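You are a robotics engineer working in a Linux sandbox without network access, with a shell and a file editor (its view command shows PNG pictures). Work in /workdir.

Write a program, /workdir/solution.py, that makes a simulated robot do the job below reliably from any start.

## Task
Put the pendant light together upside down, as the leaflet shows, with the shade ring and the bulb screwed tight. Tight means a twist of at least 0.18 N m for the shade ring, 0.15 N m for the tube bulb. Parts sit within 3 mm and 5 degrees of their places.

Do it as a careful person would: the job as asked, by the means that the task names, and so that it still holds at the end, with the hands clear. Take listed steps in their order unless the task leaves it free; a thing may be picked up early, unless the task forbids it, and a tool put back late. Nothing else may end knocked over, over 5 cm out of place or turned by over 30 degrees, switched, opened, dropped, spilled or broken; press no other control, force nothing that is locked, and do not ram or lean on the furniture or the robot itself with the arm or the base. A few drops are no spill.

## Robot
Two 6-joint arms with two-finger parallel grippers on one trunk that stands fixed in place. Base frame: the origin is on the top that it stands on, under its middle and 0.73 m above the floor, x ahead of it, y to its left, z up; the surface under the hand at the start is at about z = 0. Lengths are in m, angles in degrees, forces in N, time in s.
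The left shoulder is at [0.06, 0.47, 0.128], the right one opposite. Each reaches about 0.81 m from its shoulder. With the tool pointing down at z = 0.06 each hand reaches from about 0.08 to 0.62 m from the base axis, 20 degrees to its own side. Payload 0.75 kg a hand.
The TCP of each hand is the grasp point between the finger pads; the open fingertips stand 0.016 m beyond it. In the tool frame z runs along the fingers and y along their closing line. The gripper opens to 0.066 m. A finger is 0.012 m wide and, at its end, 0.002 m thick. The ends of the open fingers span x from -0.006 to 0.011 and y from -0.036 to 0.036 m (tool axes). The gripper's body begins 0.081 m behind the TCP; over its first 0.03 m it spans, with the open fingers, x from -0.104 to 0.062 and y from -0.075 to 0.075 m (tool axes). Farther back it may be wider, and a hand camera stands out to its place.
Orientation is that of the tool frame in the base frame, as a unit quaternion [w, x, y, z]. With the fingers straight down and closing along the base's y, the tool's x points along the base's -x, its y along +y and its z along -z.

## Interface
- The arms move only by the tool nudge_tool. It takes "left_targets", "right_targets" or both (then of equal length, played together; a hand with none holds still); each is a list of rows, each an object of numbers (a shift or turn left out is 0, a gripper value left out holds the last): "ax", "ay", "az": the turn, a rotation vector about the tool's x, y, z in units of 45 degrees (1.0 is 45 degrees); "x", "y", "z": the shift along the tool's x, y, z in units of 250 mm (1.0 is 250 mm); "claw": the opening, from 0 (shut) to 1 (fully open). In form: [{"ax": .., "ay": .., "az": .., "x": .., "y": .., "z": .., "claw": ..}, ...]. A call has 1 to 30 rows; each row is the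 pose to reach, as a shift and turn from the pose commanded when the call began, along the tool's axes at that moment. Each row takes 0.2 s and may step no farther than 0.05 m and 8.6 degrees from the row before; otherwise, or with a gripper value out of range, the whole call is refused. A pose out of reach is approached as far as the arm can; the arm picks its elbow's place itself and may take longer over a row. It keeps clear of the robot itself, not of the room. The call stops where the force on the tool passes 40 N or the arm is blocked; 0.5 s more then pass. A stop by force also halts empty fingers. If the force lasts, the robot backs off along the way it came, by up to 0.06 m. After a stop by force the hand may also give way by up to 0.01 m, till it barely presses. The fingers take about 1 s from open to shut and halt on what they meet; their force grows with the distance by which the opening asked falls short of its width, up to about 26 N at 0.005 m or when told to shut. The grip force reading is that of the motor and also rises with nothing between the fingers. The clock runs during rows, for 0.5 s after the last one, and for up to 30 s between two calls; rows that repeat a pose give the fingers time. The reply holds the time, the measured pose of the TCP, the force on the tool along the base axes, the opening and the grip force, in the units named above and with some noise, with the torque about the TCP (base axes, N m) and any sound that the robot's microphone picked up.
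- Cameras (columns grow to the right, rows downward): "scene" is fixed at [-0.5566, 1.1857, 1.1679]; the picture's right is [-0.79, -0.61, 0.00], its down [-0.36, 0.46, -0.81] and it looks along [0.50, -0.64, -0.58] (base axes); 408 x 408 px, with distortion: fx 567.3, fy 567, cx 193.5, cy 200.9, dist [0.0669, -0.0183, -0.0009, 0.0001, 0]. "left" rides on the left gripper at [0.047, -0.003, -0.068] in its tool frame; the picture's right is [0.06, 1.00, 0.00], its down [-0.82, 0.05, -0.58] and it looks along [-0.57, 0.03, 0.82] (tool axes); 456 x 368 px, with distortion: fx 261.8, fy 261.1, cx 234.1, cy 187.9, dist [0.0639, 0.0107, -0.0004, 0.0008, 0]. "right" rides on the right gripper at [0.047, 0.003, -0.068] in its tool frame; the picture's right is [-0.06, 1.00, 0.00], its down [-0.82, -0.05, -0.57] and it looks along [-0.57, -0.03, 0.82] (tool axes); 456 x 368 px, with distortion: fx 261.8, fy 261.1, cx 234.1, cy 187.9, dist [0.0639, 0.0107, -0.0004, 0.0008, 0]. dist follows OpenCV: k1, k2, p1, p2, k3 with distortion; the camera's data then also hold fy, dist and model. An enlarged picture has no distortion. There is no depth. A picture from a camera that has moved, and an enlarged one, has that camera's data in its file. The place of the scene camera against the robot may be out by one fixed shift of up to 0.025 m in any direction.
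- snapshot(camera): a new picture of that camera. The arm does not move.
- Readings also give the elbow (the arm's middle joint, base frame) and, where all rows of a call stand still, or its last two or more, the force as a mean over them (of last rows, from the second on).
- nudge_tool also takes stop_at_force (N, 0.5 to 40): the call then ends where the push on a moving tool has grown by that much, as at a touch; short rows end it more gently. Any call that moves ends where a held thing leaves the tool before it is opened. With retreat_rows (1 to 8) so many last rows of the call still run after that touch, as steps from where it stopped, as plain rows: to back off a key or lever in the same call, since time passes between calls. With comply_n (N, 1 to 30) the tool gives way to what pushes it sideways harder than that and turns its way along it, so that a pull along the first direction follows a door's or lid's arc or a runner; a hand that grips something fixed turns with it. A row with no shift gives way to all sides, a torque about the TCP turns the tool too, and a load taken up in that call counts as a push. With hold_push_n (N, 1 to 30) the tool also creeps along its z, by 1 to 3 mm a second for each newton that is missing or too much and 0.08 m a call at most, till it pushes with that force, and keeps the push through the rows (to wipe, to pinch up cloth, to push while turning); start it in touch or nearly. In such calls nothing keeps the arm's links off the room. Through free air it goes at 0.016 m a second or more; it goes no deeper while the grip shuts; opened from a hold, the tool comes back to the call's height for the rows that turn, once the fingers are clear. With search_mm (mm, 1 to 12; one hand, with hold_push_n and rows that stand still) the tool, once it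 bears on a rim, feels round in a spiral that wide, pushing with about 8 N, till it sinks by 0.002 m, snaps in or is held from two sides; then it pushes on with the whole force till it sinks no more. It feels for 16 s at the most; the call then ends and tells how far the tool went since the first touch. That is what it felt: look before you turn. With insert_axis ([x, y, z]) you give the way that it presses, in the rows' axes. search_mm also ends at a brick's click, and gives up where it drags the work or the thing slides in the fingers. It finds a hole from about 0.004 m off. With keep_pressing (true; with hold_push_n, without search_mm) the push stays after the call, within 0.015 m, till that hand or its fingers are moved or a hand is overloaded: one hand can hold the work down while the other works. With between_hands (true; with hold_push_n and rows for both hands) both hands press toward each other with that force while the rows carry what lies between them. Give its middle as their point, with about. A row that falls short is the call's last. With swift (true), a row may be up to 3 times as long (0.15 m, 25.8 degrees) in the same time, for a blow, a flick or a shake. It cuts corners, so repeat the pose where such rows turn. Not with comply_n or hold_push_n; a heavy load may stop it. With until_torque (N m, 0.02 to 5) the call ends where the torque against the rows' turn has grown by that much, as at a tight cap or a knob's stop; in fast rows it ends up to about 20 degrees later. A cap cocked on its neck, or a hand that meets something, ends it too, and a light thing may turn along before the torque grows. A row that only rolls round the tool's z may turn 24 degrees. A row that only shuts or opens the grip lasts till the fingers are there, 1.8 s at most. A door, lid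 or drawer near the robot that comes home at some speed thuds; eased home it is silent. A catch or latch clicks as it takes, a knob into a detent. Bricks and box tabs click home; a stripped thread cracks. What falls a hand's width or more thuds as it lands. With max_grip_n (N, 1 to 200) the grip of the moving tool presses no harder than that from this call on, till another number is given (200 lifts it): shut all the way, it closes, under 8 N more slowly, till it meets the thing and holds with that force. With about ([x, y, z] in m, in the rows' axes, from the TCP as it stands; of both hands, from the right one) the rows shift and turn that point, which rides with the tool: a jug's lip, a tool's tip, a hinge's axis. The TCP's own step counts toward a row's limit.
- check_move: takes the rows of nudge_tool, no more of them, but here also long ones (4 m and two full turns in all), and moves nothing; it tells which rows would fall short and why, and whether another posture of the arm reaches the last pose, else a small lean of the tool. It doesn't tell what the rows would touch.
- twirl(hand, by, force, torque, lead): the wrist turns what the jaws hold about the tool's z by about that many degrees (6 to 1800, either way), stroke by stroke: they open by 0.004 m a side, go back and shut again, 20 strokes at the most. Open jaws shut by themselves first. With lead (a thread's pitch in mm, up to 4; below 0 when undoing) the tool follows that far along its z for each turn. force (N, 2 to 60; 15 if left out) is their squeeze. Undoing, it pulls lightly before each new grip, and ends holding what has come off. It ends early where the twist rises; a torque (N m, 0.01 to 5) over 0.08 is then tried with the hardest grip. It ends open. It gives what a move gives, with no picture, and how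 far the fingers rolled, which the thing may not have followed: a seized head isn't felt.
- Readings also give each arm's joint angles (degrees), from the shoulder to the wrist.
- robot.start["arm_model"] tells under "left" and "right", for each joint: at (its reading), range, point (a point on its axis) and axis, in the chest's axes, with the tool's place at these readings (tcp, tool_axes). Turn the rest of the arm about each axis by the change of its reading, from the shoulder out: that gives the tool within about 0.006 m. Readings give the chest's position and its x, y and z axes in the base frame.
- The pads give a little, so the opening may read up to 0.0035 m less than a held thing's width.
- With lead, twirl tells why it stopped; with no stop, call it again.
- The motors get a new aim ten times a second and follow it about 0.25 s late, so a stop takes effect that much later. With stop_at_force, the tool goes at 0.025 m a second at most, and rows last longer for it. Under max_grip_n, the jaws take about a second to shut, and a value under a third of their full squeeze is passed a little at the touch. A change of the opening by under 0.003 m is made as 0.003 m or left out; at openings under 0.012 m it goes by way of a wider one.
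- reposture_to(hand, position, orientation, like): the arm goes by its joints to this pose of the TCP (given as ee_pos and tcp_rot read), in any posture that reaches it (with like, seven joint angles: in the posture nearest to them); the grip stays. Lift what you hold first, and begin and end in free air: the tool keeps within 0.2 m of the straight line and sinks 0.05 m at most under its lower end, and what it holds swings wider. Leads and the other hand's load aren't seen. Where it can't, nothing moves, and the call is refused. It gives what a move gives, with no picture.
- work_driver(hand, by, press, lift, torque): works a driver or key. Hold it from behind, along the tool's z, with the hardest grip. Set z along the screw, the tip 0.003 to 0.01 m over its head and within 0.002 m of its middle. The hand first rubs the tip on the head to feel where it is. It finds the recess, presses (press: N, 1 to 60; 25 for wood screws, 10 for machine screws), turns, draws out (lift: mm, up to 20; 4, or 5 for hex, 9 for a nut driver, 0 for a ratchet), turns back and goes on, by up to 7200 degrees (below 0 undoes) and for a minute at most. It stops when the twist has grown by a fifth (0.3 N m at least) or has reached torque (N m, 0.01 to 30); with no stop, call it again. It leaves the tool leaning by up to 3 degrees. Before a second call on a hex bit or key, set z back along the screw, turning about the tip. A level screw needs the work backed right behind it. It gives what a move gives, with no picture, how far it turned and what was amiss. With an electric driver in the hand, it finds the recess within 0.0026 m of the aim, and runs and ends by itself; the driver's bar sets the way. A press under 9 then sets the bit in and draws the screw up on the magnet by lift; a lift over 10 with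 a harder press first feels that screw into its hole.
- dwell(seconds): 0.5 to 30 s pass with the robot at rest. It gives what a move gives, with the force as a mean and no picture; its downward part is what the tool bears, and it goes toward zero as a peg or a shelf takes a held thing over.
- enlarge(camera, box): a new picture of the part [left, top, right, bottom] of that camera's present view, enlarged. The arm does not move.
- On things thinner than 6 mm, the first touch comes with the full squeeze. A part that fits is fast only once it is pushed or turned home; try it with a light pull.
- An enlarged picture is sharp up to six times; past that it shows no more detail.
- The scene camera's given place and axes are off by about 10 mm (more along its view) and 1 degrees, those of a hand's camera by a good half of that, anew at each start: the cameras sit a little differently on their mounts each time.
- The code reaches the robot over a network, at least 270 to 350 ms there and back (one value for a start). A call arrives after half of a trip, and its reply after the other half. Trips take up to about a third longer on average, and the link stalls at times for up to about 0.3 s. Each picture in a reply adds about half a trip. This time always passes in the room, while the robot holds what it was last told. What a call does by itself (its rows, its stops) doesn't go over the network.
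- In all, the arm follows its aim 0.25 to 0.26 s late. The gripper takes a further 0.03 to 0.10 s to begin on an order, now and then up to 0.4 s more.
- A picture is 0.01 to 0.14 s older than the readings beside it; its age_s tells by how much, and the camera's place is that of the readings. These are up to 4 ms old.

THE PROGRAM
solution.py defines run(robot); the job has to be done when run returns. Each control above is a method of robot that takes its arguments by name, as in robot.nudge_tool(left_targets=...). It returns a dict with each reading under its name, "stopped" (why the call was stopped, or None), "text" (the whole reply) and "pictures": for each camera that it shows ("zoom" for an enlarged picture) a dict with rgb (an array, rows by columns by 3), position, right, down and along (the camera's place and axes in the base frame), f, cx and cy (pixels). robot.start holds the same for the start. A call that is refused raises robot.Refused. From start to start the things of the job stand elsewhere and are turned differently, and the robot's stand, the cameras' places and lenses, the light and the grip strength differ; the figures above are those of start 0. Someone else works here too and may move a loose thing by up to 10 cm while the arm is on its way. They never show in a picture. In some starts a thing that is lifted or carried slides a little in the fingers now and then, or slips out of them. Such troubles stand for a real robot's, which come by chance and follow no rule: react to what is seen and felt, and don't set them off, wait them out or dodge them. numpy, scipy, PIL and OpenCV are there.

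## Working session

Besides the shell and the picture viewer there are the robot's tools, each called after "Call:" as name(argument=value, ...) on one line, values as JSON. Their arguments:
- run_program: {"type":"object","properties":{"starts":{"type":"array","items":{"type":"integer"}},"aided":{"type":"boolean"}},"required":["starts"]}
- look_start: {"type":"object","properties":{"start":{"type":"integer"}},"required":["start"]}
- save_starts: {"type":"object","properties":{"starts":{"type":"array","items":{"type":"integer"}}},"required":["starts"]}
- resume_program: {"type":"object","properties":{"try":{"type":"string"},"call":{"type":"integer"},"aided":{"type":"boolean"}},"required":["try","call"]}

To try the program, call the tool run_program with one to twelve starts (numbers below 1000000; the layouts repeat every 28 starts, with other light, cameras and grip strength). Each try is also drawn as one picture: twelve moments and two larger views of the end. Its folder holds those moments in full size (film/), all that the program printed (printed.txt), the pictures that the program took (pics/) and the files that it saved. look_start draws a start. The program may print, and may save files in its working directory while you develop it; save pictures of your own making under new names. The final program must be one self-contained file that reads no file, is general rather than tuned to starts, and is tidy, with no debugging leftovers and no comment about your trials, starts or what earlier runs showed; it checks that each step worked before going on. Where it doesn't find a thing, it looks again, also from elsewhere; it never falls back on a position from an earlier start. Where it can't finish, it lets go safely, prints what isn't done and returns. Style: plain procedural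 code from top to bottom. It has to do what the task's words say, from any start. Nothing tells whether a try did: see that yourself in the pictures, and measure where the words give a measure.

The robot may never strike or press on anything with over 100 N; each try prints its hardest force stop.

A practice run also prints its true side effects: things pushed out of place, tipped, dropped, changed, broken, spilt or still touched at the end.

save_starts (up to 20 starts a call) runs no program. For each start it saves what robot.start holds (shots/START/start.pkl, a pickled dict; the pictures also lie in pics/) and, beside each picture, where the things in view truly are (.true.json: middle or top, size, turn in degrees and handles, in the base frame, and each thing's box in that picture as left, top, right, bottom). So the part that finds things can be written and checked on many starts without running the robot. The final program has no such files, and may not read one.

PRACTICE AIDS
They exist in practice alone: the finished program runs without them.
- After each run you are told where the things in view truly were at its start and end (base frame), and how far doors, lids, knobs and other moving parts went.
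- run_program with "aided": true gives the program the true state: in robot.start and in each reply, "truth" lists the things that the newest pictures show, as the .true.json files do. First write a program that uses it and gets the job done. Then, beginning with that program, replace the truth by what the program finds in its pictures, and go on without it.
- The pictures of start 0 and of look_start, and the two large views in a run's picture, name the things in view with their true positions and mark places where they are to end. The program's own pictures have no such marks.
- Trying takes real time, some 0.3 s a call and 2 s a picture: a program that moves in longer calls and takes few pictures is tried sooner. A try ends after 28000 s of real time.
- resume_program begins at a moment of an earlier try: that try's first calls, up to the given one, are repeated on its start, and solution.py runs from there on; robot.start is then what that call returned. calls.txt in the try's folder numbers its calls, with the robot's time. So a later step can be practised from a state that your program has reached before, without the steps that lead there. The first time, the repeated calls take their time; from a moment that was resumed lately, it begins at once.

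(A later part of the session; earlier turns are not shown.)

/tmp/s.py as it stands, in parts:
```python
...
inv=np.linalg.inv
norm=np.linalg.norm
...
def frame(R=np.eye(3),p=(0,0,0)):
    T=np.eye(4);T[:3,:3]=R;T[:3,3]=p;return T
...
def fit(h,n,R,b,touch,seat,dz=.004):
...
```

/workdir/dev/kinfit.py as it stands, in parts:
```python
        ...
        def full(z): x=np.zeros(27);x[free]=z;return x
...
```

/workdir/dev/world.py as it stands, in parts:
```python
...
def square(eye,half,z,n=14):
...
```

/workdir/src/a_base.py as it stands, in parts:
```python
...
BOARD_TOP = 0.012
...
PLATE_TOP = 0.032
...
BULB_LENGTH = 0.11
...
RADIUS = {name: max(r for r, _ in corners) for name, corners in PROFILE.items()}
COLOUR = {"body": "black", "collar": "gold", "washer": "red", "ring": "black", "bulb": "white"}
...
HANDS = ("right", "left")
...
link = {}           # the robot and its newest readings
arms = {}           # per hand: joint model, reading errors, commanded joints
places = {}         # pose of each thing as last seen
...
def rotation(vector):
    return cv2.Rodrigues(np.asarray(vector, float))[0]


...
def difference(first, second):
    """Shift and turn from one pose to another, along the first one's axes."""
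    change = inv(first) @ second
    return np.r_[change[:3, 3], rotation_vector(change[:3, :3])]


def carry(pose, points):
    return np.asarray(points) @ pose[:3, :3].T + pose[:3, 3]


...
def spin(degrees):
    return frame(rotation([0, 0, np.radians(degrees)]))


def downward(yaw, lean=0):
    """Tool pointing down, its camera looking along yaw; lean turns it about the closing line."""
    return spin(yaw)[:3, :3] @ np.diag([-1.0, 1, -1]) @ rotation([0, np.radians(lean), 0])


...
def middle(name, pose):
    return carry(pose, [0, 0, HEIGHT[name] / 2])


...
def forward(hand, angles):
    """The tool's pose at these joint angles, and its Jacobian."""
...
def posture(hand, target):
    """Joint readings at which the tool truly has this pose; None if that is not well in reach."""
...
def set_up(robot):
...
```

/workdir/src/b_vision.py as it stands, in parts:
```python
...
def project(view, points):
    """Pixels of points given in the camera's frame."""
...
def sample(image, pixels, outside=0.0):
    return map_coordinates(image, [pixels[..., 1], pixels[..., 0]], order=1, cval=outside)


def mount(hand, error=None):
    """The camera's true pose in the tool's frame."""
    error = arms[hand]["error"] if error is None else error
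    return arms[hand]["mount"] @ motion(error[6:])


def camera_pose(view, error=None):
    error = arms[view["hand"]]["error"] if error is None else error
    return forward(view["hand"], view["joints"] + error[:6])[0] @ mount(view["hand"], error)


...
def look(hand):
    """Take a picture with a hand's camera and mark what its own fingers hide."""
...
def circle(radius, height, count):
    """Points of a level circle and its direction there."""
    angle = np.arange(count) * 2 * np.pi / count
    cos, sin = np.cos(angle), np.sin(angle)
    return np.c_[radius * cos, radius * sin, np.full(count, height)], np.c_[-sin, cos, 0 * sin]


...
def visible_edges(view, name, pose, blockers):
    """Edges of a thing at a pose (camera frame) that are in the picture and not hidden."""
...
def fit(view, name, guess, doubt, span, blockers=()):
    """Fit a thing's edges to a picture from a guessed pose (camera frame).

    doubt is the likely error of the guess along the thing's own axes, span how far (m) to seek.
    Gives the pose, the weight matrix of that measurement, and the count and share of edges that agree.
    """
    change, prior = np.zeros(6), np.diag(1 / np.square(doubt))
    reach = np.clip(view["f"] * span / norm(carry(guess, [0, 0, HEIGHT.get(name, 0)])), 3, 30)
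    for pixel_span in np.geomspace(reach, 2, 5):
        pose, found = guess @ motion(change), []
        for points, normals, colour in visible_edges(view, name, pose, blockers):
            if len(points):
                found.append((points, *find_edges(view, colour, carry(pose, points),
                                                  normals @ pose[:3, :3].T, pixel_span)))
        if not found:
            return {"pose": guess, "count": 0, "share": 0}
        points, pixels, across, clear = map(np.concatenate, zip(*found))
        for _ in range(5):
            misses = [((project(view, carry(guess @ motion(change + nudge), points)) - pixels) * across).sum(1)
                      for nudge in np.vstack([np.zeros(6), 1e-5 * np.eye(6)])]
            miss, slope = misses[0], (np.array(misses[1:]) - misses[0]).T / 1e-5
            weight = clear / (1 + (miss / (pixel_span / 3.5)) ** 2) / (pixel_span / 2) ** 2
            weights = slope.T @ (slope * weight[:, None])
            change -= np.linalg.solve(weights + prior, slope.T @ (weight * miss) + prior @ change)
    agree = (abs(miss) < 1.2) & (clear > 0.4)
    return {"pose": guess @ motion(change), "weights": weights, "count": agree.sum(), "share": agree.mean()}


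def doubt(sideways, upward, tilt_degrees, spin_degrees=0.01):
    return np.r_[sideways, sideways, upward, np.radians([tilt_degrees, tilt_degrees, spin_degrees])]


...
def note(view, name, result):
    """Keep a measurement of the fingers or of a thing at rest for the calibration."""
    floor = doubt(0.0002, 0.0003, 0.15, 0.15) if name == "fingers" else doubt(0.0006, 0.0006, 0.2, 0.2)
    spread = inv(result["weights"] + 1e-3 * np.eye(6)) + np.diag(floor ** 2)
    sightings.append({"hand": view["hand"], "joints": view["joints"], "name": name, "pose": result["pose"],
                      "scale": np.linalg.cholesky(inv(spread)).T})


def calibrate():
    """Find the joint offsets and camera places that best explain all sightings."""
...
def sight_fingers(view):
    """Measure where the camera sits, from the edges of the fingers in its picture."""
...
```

View /workdir/pics/m.png

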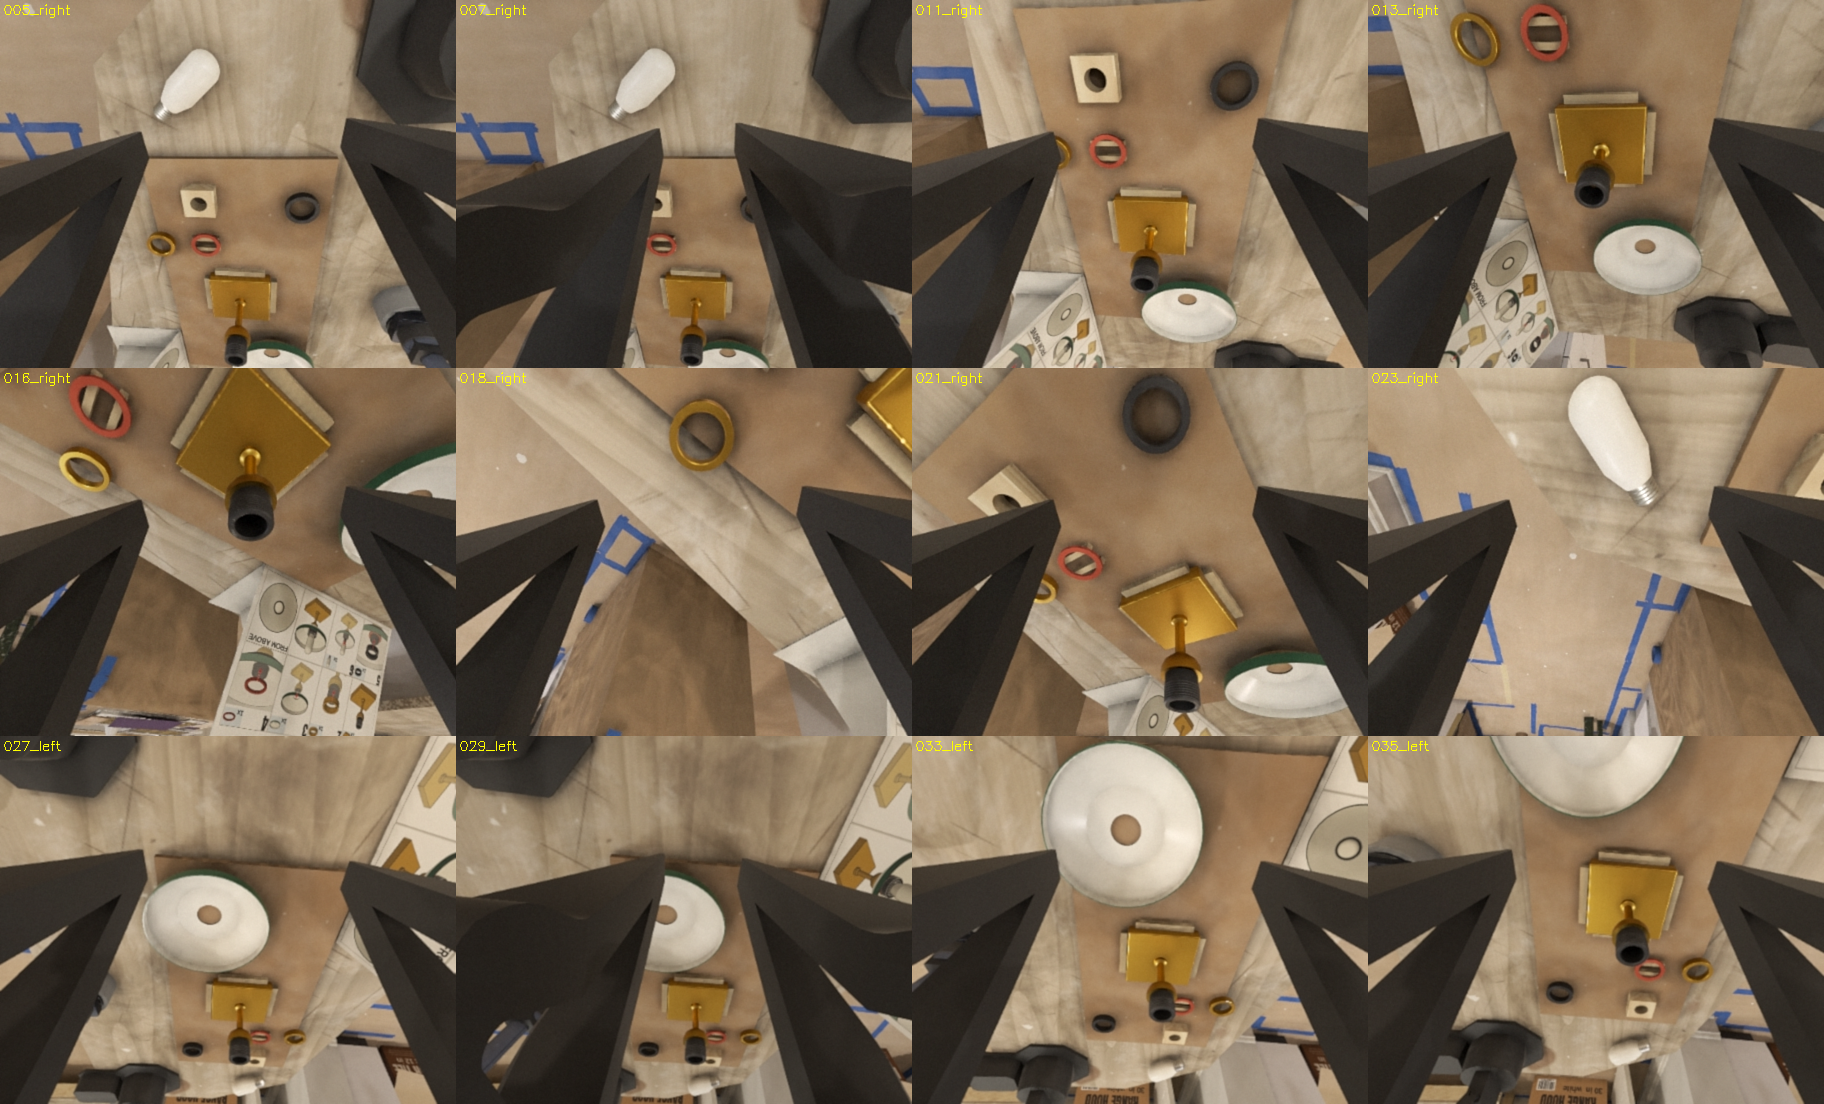

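```bash
cd /workdir; cat > src/c_find.py <<'EOF'


# ---------------------------------------------------------------- finding things

CELL = 0.0025
GRID = np.stack(np.meshgrid(np.arange(0.0, 0.66, CELL), np.arange(-0.62, 0.56, CELL), indexing="ij"), -1)


def stencil(name, heading):
    """Seen from above and turned by heading: the cells that a thing covers and those around it."""
    span = np.arange(-48, 49) * CELL if name == "shade" else np.arange(-32, 33) * CELL
    x, y = np.meshgrid(span, span, indexing="ij")
    along, across = np.moveaxis(np.stack([x, y], -1) @ spin(heading)[:2, :2], -1, 0)
    radius = np.hypot(x, y)
    if name == "body":
        edge = np.maximum(abs(along), abs(across))
        return edge < 0.055, (edge > 0.065) & (edge < 0.078)
    if name == "shade":
        return (radius > 0.03) & (radius < 0.085), (radius > 0.1) & (radius < 0.115)
    if name == "bulb":
        glass = np.hypot(along - np.clip(along, -0.003, 0.034), across)
        neck = (along > -0.05) & (along < 0) & (abs(across) < np.maximum(0.011, 0.019 + 0.3 * along))
        inside = (glass < 0.019) | neck
        near, far = (cv2.dilate(inside.astype(np.uint8), cv2.getStructuringElement(cv2.MORPH_ELLIPSE, (k, k))) > 0
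                     for k in (5, 11))
        return inside, far & ~near
    return (radius > 0.019) & (radius < 0.027), (radius < 0.011) | (radius > 0.033) & (radius < 0.038)


def lying_pose(name, place, heading):
    """A thing as it would lie with its middle over this place."""
    if name == "bulb":
        turn = spin(heading)[:3, :3] @ rotation([0, np.pi / 2, 0])
        return frame(turn, [*place, 0.029] - turn[:, 2] * BULB_LENGTH / 2)
    level = {"body": 0, "washer": 0.02}.get(name, BOARD_TOP)
    return frame(spin(heading)[:3, :3], [*place, level])


def guesses(view, name):
    """Likely poses of a thing, from the picture laid flat on the bench."""
    level = {"body": PLATE_TOP, "shade": 0.045, "bulb": 0.03}.get(name, 0.022)
    points = np.c_[GRID.reshape(-1, 2), np.full(GRID[..., 0].size, level)]
    in_camera = carry(inv(camera_pose(view)), points)
    pixels = project(view, in_camera)
    shown = (sample(view["free"], pixels) * (in_camera[:, 2] > 0.02)).reshape(GRID.shape[:2]).astype(np.float32)
    colour = {"body": "gold", "shade": "white"}.get(name) or COLOUR[name]
    match = shown * sample(view["maps"][colour], pixels).reshape(shown.shape)
    headings = {"body": range(-45, 45, 9), "bulb": range(0, 360, 12)}.get(name, [0])
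    scores = []
    for heading in headings:
        means = []
        for cells in stencil(name, heading):
            kernel = (cells / cells.sum()).astype(np.float32)
            share = cv2.filter2D(shown, -1, kernel, borderType=cv2.BORDER_CONSTANT)
            total = cv2.filter2D(match, -1, kernel, borderType=cv2.BORDER_CONSTANT)
            means.append(np.where(share > 0.65, total / np.maximum(share, 0.1), np.nan))
        scores.append(np.nan_to_num(means[0] - means[1]))
    best, which = np.max(scores, 0), np.argmax(scores, 0)
    poses = []
    while len(poses) < 3 and best.max() > 0.2:
        cell = np.unravel_index(best.argmax(), best.shape)
        poses.append(lying_pose(name, GRID[cell], headings[which[cell]]))
        best[norm(GRID - GRID[cell], axis=2) < max(0.035, RADIUS[name])] = 0
    return poses


def measure(view, name, guess, doubt_of_guess, span, blockers=()):
    """Fit a thing near a guessed pose (base frame); the result's "world" is where it is. None if it isn't."""
    camera = camera_pose(view)
    result = fit(view, name, inv(camera) @ guess, doubt_of_guess, span,
                 [(other, inv(camera) @ pose) for other, pose in blockers])
    result["world"] = camera @ result["pose"]
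    return result if result["share"] > 0.55 and result["count"] >= 25 else None


def find(view, name):
    """Seek a thing that lies on the bench anywhere in a picture."""
    found = []
    for guess in guesses(view, name):
        rough = doubt(0.012, 0.012, 4, 5) if name in ("body", "shade") else doubt(0.008, 0.008, 10)
        result = measure(view, name, guess, rough, 0.012 if name in ("body", "shade") else 0.007)
        if result and abs(middle(name, result["world"])[2] - middle(name, guess)[2]) < 0.035:
            found.append(result)
    return max(found, key=lambda result: result["share"], default=None)
EOF
cat > dev/off.py <<'EOF'
import sys,glob,pickle,time
for f in('a_base','b_vision','c_find'):exec(open('/workdir/src/%s.py'%f).read())
np.set_printoptions(precision=1,suppress=True,linewidth=220)
NM={'collar':'brass collar','shade':'enamel shade','washer':'fibre washer','ring':'shade ring','bulb':'tube bulb','body':'pendant body'}
def load(run):
    L=pickle.load(open('/workdir/runs/%s/log.pkl'%run,'rb'));tr={}
    for e in L:
        for t in e[2].get('truth',[]):tr.setdefault(t['name'],t)
    class R:
        start=L[0][2]
        def snapshot(s,camera):return s.cur
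    r=R();set_up(r);snaps=[]
    for e in L:
        if 'left_ee_pos' in e[2]:now=e[2]
        if e[0]=='snapshot':snaps.append((e[1]['camera'],now,e[2]))
    def get(i):
        h,link['now'],r.cur=snaps[i];return look(h)
    return get,len(snaps),{k:tr.get(v) for k,v in NM.items()}
def overlay(view,items,scale=2):
    im=cv2.resize(view['rgb'][...,::-1],None,fx=scale,fy=scale,interpolation=cv2.INTER_CUBIC)
    for name,pose in items:
        for p,n,c in visible_edges(view,name,pose,()):
            for x,y in project(view,carry(pose,p)):
                if abs(x)<2000 and abs(y)<2000:cv2.circle(im,(int(((x+.5)*scale-.5)*16),int(((y+.5)*scale-.5)*16)),12,(255,0,255),-1,cv2.LINE_AA,4)
    return im
EOF
cat > dev/t1.py <<'EOF'
exec(open('/workdir/dev/off.py').read())
for run in sorted(glob.glob('/workdir/runs/023*'))[:int(sys.argv[1])]:
    run=run.split('/')[-1];get,n,tr=load(run);t0=time.time();s=''
    for i in range(n):
        v=get(i);h=v['hand']
        if sum(x['hand']==h and x['name']=='fingers' for x in sightings)<2:
            ok=sight_fingers(v);s+=' F%d'%ok;calibrate();v=get(i)
        s+=' |'
        for name in('body','shade','washer'):
            r=find(v,name)
            if r:
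                w=r['world'];s+=' %s%d'%(name[0],r['share']*100)
                if name not in places: places[name]=lying_pose(name,w[:2,3],np.degrees(np.arctan2(w[1,0],w[0,0])))
                r=measure(v,name,frame(places[name][:3,:3],w[:3,3]),doubt(.01,.01,4,3 if name=='body' else .01),.008)
                if r:note(v,name,r)
        calibrate()
    print(run,round(time.time()-t0),s)
    for h in HANDS:e=arms[h]['error'];print('   ',h,np.degrees(e[:6]),e[6:9]*1000,np.degrees(e[9:]))
    print('    err',*[(places[k][:2,3]-tr[k]['centre'][:2])*1000 for k in places])
    out=[]
    for x in sightings:
        ex=inv(mount(x['hand'])) if x['name']=='fingers' else inv(camera_pose(x))@places[x['name']]
        out.append('%s%.1f'%(x['name'][0],norm(x['scale']@difference(x['pose'],ex))))
    print('    chi',*out)
    pickle.dump((arms,places,sightings),open('/workdir/runs/%s/cal.pkl'%run,'wb'))
EOF
python3 dev/t1.py 3
```

```text
023_start1 14  F1 | b57 w79 F1 | b64 s95 | b83 s100 w90 | b81 s100 w84 | b94 w69 | w73 | w63 F1 | b78 s100 w78 F1 | b90 | b91 s100 w69 | b84 w75 | b94 w76
    right [-0.2  0.2 -0.7  2.3 -2.2 -2.3] [-6.9  2.2 -5.2] [-0.4  0.3 -0.3]
    left [-0.1 -0.2  0.4 -3.8  0.9  1.4] [ 6.8 -0.2 -7. ] [ 0.2 -0.  -0.2]
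    err [4.7 7.7] [7.3 8.4] [-0.6  8.6]
    chi f2.1 b2.7 w4.7 f1.1 b2.2 s1.7 b5.2 s1.5 w3.2 b6.2 s1.2 w2.1 b2.9 w3.0 w5.9 w7.6 f1.5 b1.1 s0.8 w8.6 f1.3 b1.3 b1.9 s0.8 w7.4 b1.6 w6.3 b5.0 w2.5
023_start12 17  F1 | b85 s83 w82 F1 | b96 s90 | b89 s94 w86 | b76 s100 w81 | b95 w67 | s100 | w70 | b95 w73 F1 | b97 s100 w61 F1 | b100 w63 | b89 s100 w60 | b88 w81 | b86 w75
    right [-0.6 -0.4 -0.1  3.4  0.5 -1.4] [-1.7  4.2  5.3] [-0.1  0.  -0.2]
    left [-1.1 -0.5  0.5  1.1  1.8 -0.8] [-6.7 -2.  -4.4] [ 0.1  0.3 -0.4]
    err [-4.2  3.2] [-5.3  2. ] [-3.2  3.8]
    chi f0.7 b0.8 s2.1 w8.4 f1.1 b2.6 s1.2 b3.1 s1.6 w4.0 b6.6 s1.2 w2.0 b4.0 w4.4 s1.8 w6.5 b1.8 w4.9 f3.0 b0.7 s1.8 w7.3 f1.1 b0.7 w7.6 b2.1 s0.9 w8.3 b3.7 w5.4 b3.7 w7.6
023_start14 17  F1 | b82 s80 w82 F1 | b85 s80 w86 | b75 s99 w90 | b85 s100 w79 | b95 w72 | w70 | b89 s63 | w74 F1 | b92 s100 w80 F1 | w84 | b89 s100 w84 | b100 w83 | b95
    right [-0.8 -0.  -0.3  2.  -2.3 -4.2] [-5.4  3.7 10.2] [0.2 0.4 0. ]
    left [ 1.   0.4 -0.  -4.8 -1.5  0.4] [-9.9  0.2  0.8] [ 0.   0.  -0.2]
    err [8.4 3.7] [7. 4.] [9.3 3.5]
    chi f0.9 b2.8 s1.6 w5.0 f0.9 b3.6 s1.1 w4.7 b4.7 s1.1 w3.9 b1.6 s1.2 w0.9 b3.5 w2.5 w2.0 b1.8 s18.2 w3.3 f3.2 b1.8 s1.6 w11.6 f9.9 w7.8 b1.2 s0.9 w7.6 b1.6 w4.6 b2.2
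```

```bash
cd /workdir; cat > dev/t2.py <<'EOF'
exec(open('/workdir/dev/off.py').read())
run=sys.argv[1];get,n,tr=load(run);a,p,s=pickle.load(open('/workdir/runs/%s/cal.pkl'%run,'rb'));arms.update(a);places.update(p)
ims=[]
for i in map(int,sys.argv[2:]):
    v=get(i);C=inv(camera_pose(v))
    ims.append(overlay(v,[(k,C@places[k]) for k in places]+[('fingers',inv(mount(v['hand'])))],3)[:750,100:1200])
cv2.imwrite('/workdir/pics/m.png',np.hstack(ims))
for x in s:
    if x['name']!='fingers':
        w=camera_pose(x)@x['pose'];d=difference(places[x['name']],w);print(x['hand'],x['name'],d[:3]*1000,np.degrees(d[3:]),'range %.2f'%norm(x['pose'][:3,3]))
EOF
python3 dev/t2.py 023_start12 3 4
```

```text
right body [-0.6 -1.4  1. ] [ 0.4 -0.   0.2] range 0.64
right shade [ -1.2 -10.1   4. ] [-0.3  0.3  2.5] range 0.81
right washer [-1.8 -1.5  3.5] [-7.3  0.5  2.5] range 0.52
right body [-0.5 12.6 -5.8] [-1.4  0.4 -0. ] range 0.66
right shade [ 0.8  5.3 -2.3] [0.4 0.1 1.2] range 0.83
right body [ 1.7  7.6 -5.1] [-0.9 -0.4 -0.3] range 0.53
right shade [ 0.7  3.7 -2.2] [ 0.2 -0.2  1.7] range 0.69
right washer [-0.8  0.1  0.8] [-3.9  0.8 10.6] range 0.42
right body [ 1.7  8.  -9.5] [ 0.8 -0.2 -0.9] range 0.45
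right shade [ 0.4  1.4 -0.2] [ 0.1 -0.1  0.9] range 0.58
right washer [-0.   0.4 -1. ] [-3.8 -0.9  5.9] range 0.37
right body [-3.  -2.8  2.9] [-0.6  0.9  0.4] range 0.34
right washer [ 3.6 -2.4 -5.4] [ 0.1 -1.5  1.9] range 0.34
right shade [ 1.4  1.  -0.1] [ 0.1 -0.  -0.4] range 0.47
right washer [ 2.2  3.6 -3.7] [-3.1  0.7  1.8] range 0.35
right body [ 0.5  3.8 -1.3] [-1.   0.3 -0.4] range 0.37
right washer [ 1.9  2.6 -4. ] [-1.7  0.   1.5] range 0.29
left body [ 0.1 -0.8 -0.6] [-0.1  0.   0.5] range 0.57
left shade [-0.9 -0.1  0. ] [ 0.3 -0.1  0.9] range 0.41
left washer [-1.7  5.   3. ] [6.3 2.5 2.1] range 0.67
left body [ 0.2 -1.3 -0.7] [-0.  -0.1 -0.4] range 0.57
left washer [ 0.4 -3.8 -2.4] [6.3 2.5 0.8] range 0.68
left body [ 1.  -2.9 -3. ] [0.9 0.  0.3] range 0.48
left shade [-0.5  0.1 -0.4] [-0.2  0.1 -0. ] range 0.37
left washer [  4.6 -10.3  -8.6] [ 6.7 -1.4  0.3] range 0.58
left body [ 0.6 -3.2 -5.1] [0.8 0.7 0.5] range 0.41
left washer [ 1.3 -0.6 -0. ] [ 4.8  0.5 -0.2] range 0.48
left body [-2.7  1.2  1.8] [ 0.2  1.3 -0.2] range 0.34
left washer [  8.6  -7.9 -10.4] [ 5.2 -1.1 -0.5] range 0.44
```

View /workdir/pics/m.png

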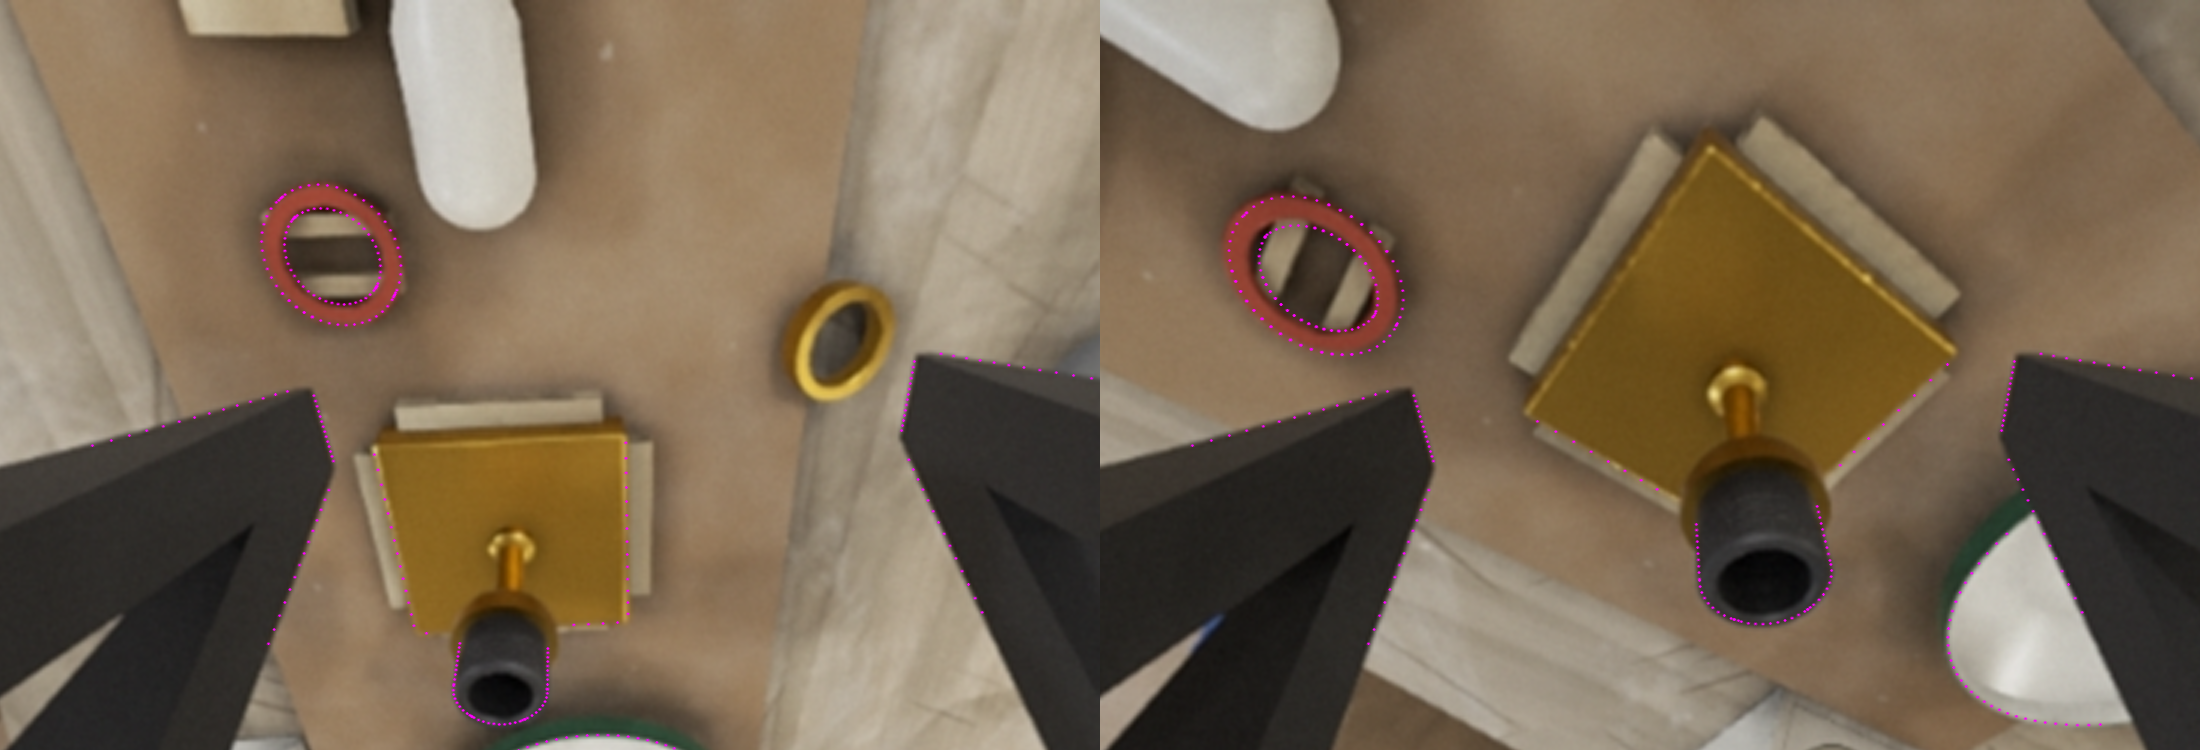

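```bash
cd /workdir; python3 - <<'EOF'
s=open('src/b_vision.py').read()
s=s.replace("""    change, prior = np.zeros(6), np.diag(1 / np.square(doubt))
""","""    # The seventh unknown is how far (pixels) blur and shadow move all edges outward.
    change, prior = np.zeros(7), np.diag(1 / np.square([*doubt, 0.3]))
""")
s=s.replace("""            miss, slope = misses[0], (np.array(misses[1:]) - misses[0]).T / 1e-5
""","""            miss = misses[0] + change[6]
            slope = np.c_[(np.array(misses[1:]) - misses[0]).T / 1e-5, np.ones(len(miss))]
""")
s=s.replace("for nudge in np.vstack([np.zeros(6), 1e-5 * np.eye(6)])]","for nudge in 1e-5 * np.eye(7, k=-1)]")
s=s.replace("""    agree = (abs(miss) < 1.2) & (clear > 0.4)
""","""    agree = (abs(miss) < 1.2) & (clear > 0.4)
    weights = weights[:6, :6] - np.outer(weights[6, :6], weights[6, :6]) / (weights[6, 6] + prior[6, 6])
""")
s=s.replace('''"share": agree.mean()}''','''"share": agree.mean(),'bias':change[6]}''')
open('src/b_vision.py','w').write(s)
s=open('dev/t1.py').read()
s=s.replace("('body','shade','washer')","('body','shade')")
s=s.replace("    pickle.dump((arms","""    keep=pickle.dumps((arms,places));b=np.r_[tr['body']['centre'][:2],.16];Q={h:posture(h,frame(downward(60 if h=='right' else -60),b+[-.03,-.03 if h=='right' else .03,0])) for h in HANDS};F0={h:forward(h,Q[h]+arms[h]['error'][:6])[0] for h in HANDS};P0=places['body'].copy()
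    for k in places:places[k][:2,3]=tr[k]['centre'][:2]
    src=open('/workdir/src/b_vision.py').read();exec(src[src.index('def calibrate'):src.index('def sight_f')].replace('def calibrate','def cal2').replace('[0.02, 0.02, 0.2]','[0.0004,0.0004,0.2]'));cal2()
    print('    anchored chi',*['%s%.1f'%(x['name'][0],norm(x['scale']@difference(x['pose'],inv(camera_pose(x))@places[x['name']]))) for x in sightings if x['name']!='fingers'])
    for h in HANDS:
        e=arms[h]['error'];d=difference(inv(P0)@F0[h],inv(places['body'])@forward(h,Q[h]+e[:6])[0]);print('   ',h,np.degrees(e[:6]),'tool diff',d[:3]*1000,np.degrees(d[3:]))
    a,p=pickle.loads(keep);arms.update(a);places.update(p)
    pickle.dump((arms""")
open('dev/t1.py','w').write(s)
EOF
python3 dev/t1.py 4
```

```text
023_start1 9  F1 | b69 F1 | b62 s98 | b80 s100 | b80 s100 | b94 | | F1 | b75 s100 F1 | b90 | b91 s100 | b87 | b94
    right [-0.1  0.  -0.5  2.2 -2.1 -1.9] [-7.4  2.1 -5.2] [-0.5  0.5 -0.3]
    left [ 0.2  0.2 -0.1 -3.9  1.2  1.4] [ 6.8 -0.2 -7.1] [ 0.1  0.  -0.3]
    err [3.8 7.1] [-0.6  8. ]
    chi f2.6 b1.9 f1.1 b1.9 s0.9 b4.8 s1.7 b5.4 s1.2 b2.6 f1.5 b2.4 s1.1 f1.0 b1.2 b1.6 s1.0 b1.9 b4.3
    anchored chi b2.5 b2.0 s1.0 b4.9 s3.2 b5.7 s1.1 b4.3 b2.3 s3.7 b1.8 b1.8 s1.9 b1.6 b3.7
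    right [-0.  -1.3  0.9  2.2 -1.9 -1.1] tool diff [-1.3  0.1 -4.4] [ 0.1  0.2 -0.1]
    left [ 1.   0.7 -0.5 -4.   1.   1.3] tool diff [ 1.8 -0.2  2.5] [-0.1 -0.1  0. ]
023_start12 11  F1 | b88 s90 F1 | b96 s91 | b90 s94 | b79 s100 | b95 | s100 | | b100 F1 | b95 s100 F1 | b98 | b90 s100 | b91 | b86
    right [-0.4 -0.6  0.4  3.3  0.4 -1.1] [-1.8  4.   5.4] [-0.2  0.1 -0.1]
    left [-0.8 -0.2  0.2  1.   2.  -0.8] [-6.8 -2.1 -4.4] [-0.   0.4 -0.4]
    err [-5.4  2. ] [-5.8  1. ]
    chi f0.8 b1.5 s3.4 f1.2 b2.3 s1.4 b2.3 s2.6 b5.5 s2.0 b3.4 s2.2 b1.2 f3.0 b1.0 s1.8 f1.1 b0.5 b1.9 s1.0 b3.4 b3.3
    anchored chi b1.7 s3.7 b2.6 s1.3 b2.6 s2.5 b5.7 s2.1 b3.2 s2.7 b1.2 b1.2 s2.4 b0.8 b2.1 s1.5 b3.5 b2.8
    right [-1.  -0.4  0.2  3.4  0.3 -1.4] tool diff [-0.4 -0.2  1. ] [-0.1 -0.   0.1]
    left [-1.4  0.5 -0.5  1.1  1.8 -1.5] tool diff [0.4 0.7 2.4] [ 0.1 -0.1 -0.1]
023_start14 11  F1 | b87 s85 F1 | b87 s81 | b77 s99 | b84 s100 | b95 | | b89 s65 | F1 | b77 s100 F1 | | b89 s100 | b100 | b95
    right [-0.5 -0.1 -0.1  1.7 -2.4 -3.9] [-5.5  3.3 10.3] [-0.1  0.5  0.1]
    left [ 1.3  0.4 -0.1 -4.9 -1.3  0.6] [-9.7  0.3  0.9] [-0.   0.  -0.2]
    err [7.4 3.4] [6.3 3.7]
    chi f1.5 b2.2 s2.2 f1.4 b2.7 s1.6 b5.1 s1.3 b1.6 s1.3 b2.1 b1.0 s14.3 f3.5 b1.8 s1.4 f7.4 b1.3 s1.2 b1.7 b2.0
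    anchored chi b3.7 s1.5 b3.9 s1.4 b4.7 s2.1 b3.2 s1.7 b3.2 b2.4 s13.7 b2.2 s2.0 b1.3 s1.9 b2.7 b2.2
    right [ 0.2 -0.9  0.6  1.7 -2.1 -3.3] tool diff [-1.4  0.4 -2.8] [ 0.1  0.1 -0.2]
    left [ 2.4  0.1  0.2 -5.2 -1.2  1.5] tool diff [ 2.8 -0.8 -0.7] [-0.3  0.1  0.2]
023_start15 12  F1 | b93 s79 F1 | b95 s86 | b81 s99 | b86 s97 | b92 | b100 s100 | b97 F1 | b86 s96 F1 | b91 | b89 s100 | b76 | b95
    right [ 1.   0.4 -0.5 -2.4 -1.5 -0. ] [ -1.1   6.8 -10.5] [ 0.1  0.1 -0.5]
    left [ 1.7 -0.   0.1 -4.7 -2.  -1.6] [ 0.6 -2.   6.1] [-0.5  0.1 -0.6]
    err [7.1 2.8] [6.2 3.3]
    chi f1.2 b1.9 s2.2 f1.2 b2.7 s1.8 b3.6 s2.2 b2.9 s1.7 b2.6 b2.4 s2.2 b1.6 f0.7 b3.2 s1.4 f0.7 b1.0 b0.9 s0.6 b3.4 b2.6
    anchored chi b2.4 s2.9 b3.3 s2.2 b3.9 s3.0 b3.2 s1.7 b2.6 b1.8 s1.8 b1.6 b3.3 s2.1 b1.6 b1.1 s2.1 b3.7 b2.7
    right [ 1.7 -0.4  0.4 -2.6 -1.4  0.6] tool diff [-1.4  0.7 -1.8] [ 0.1  0.2 -0.2]
    left [ 2.7 -0.4  0.5 -4.9 -1.9 -1. ] tool diff [ 1.4 -1.  -1.1] [-0.2  0.1  0.2]
```

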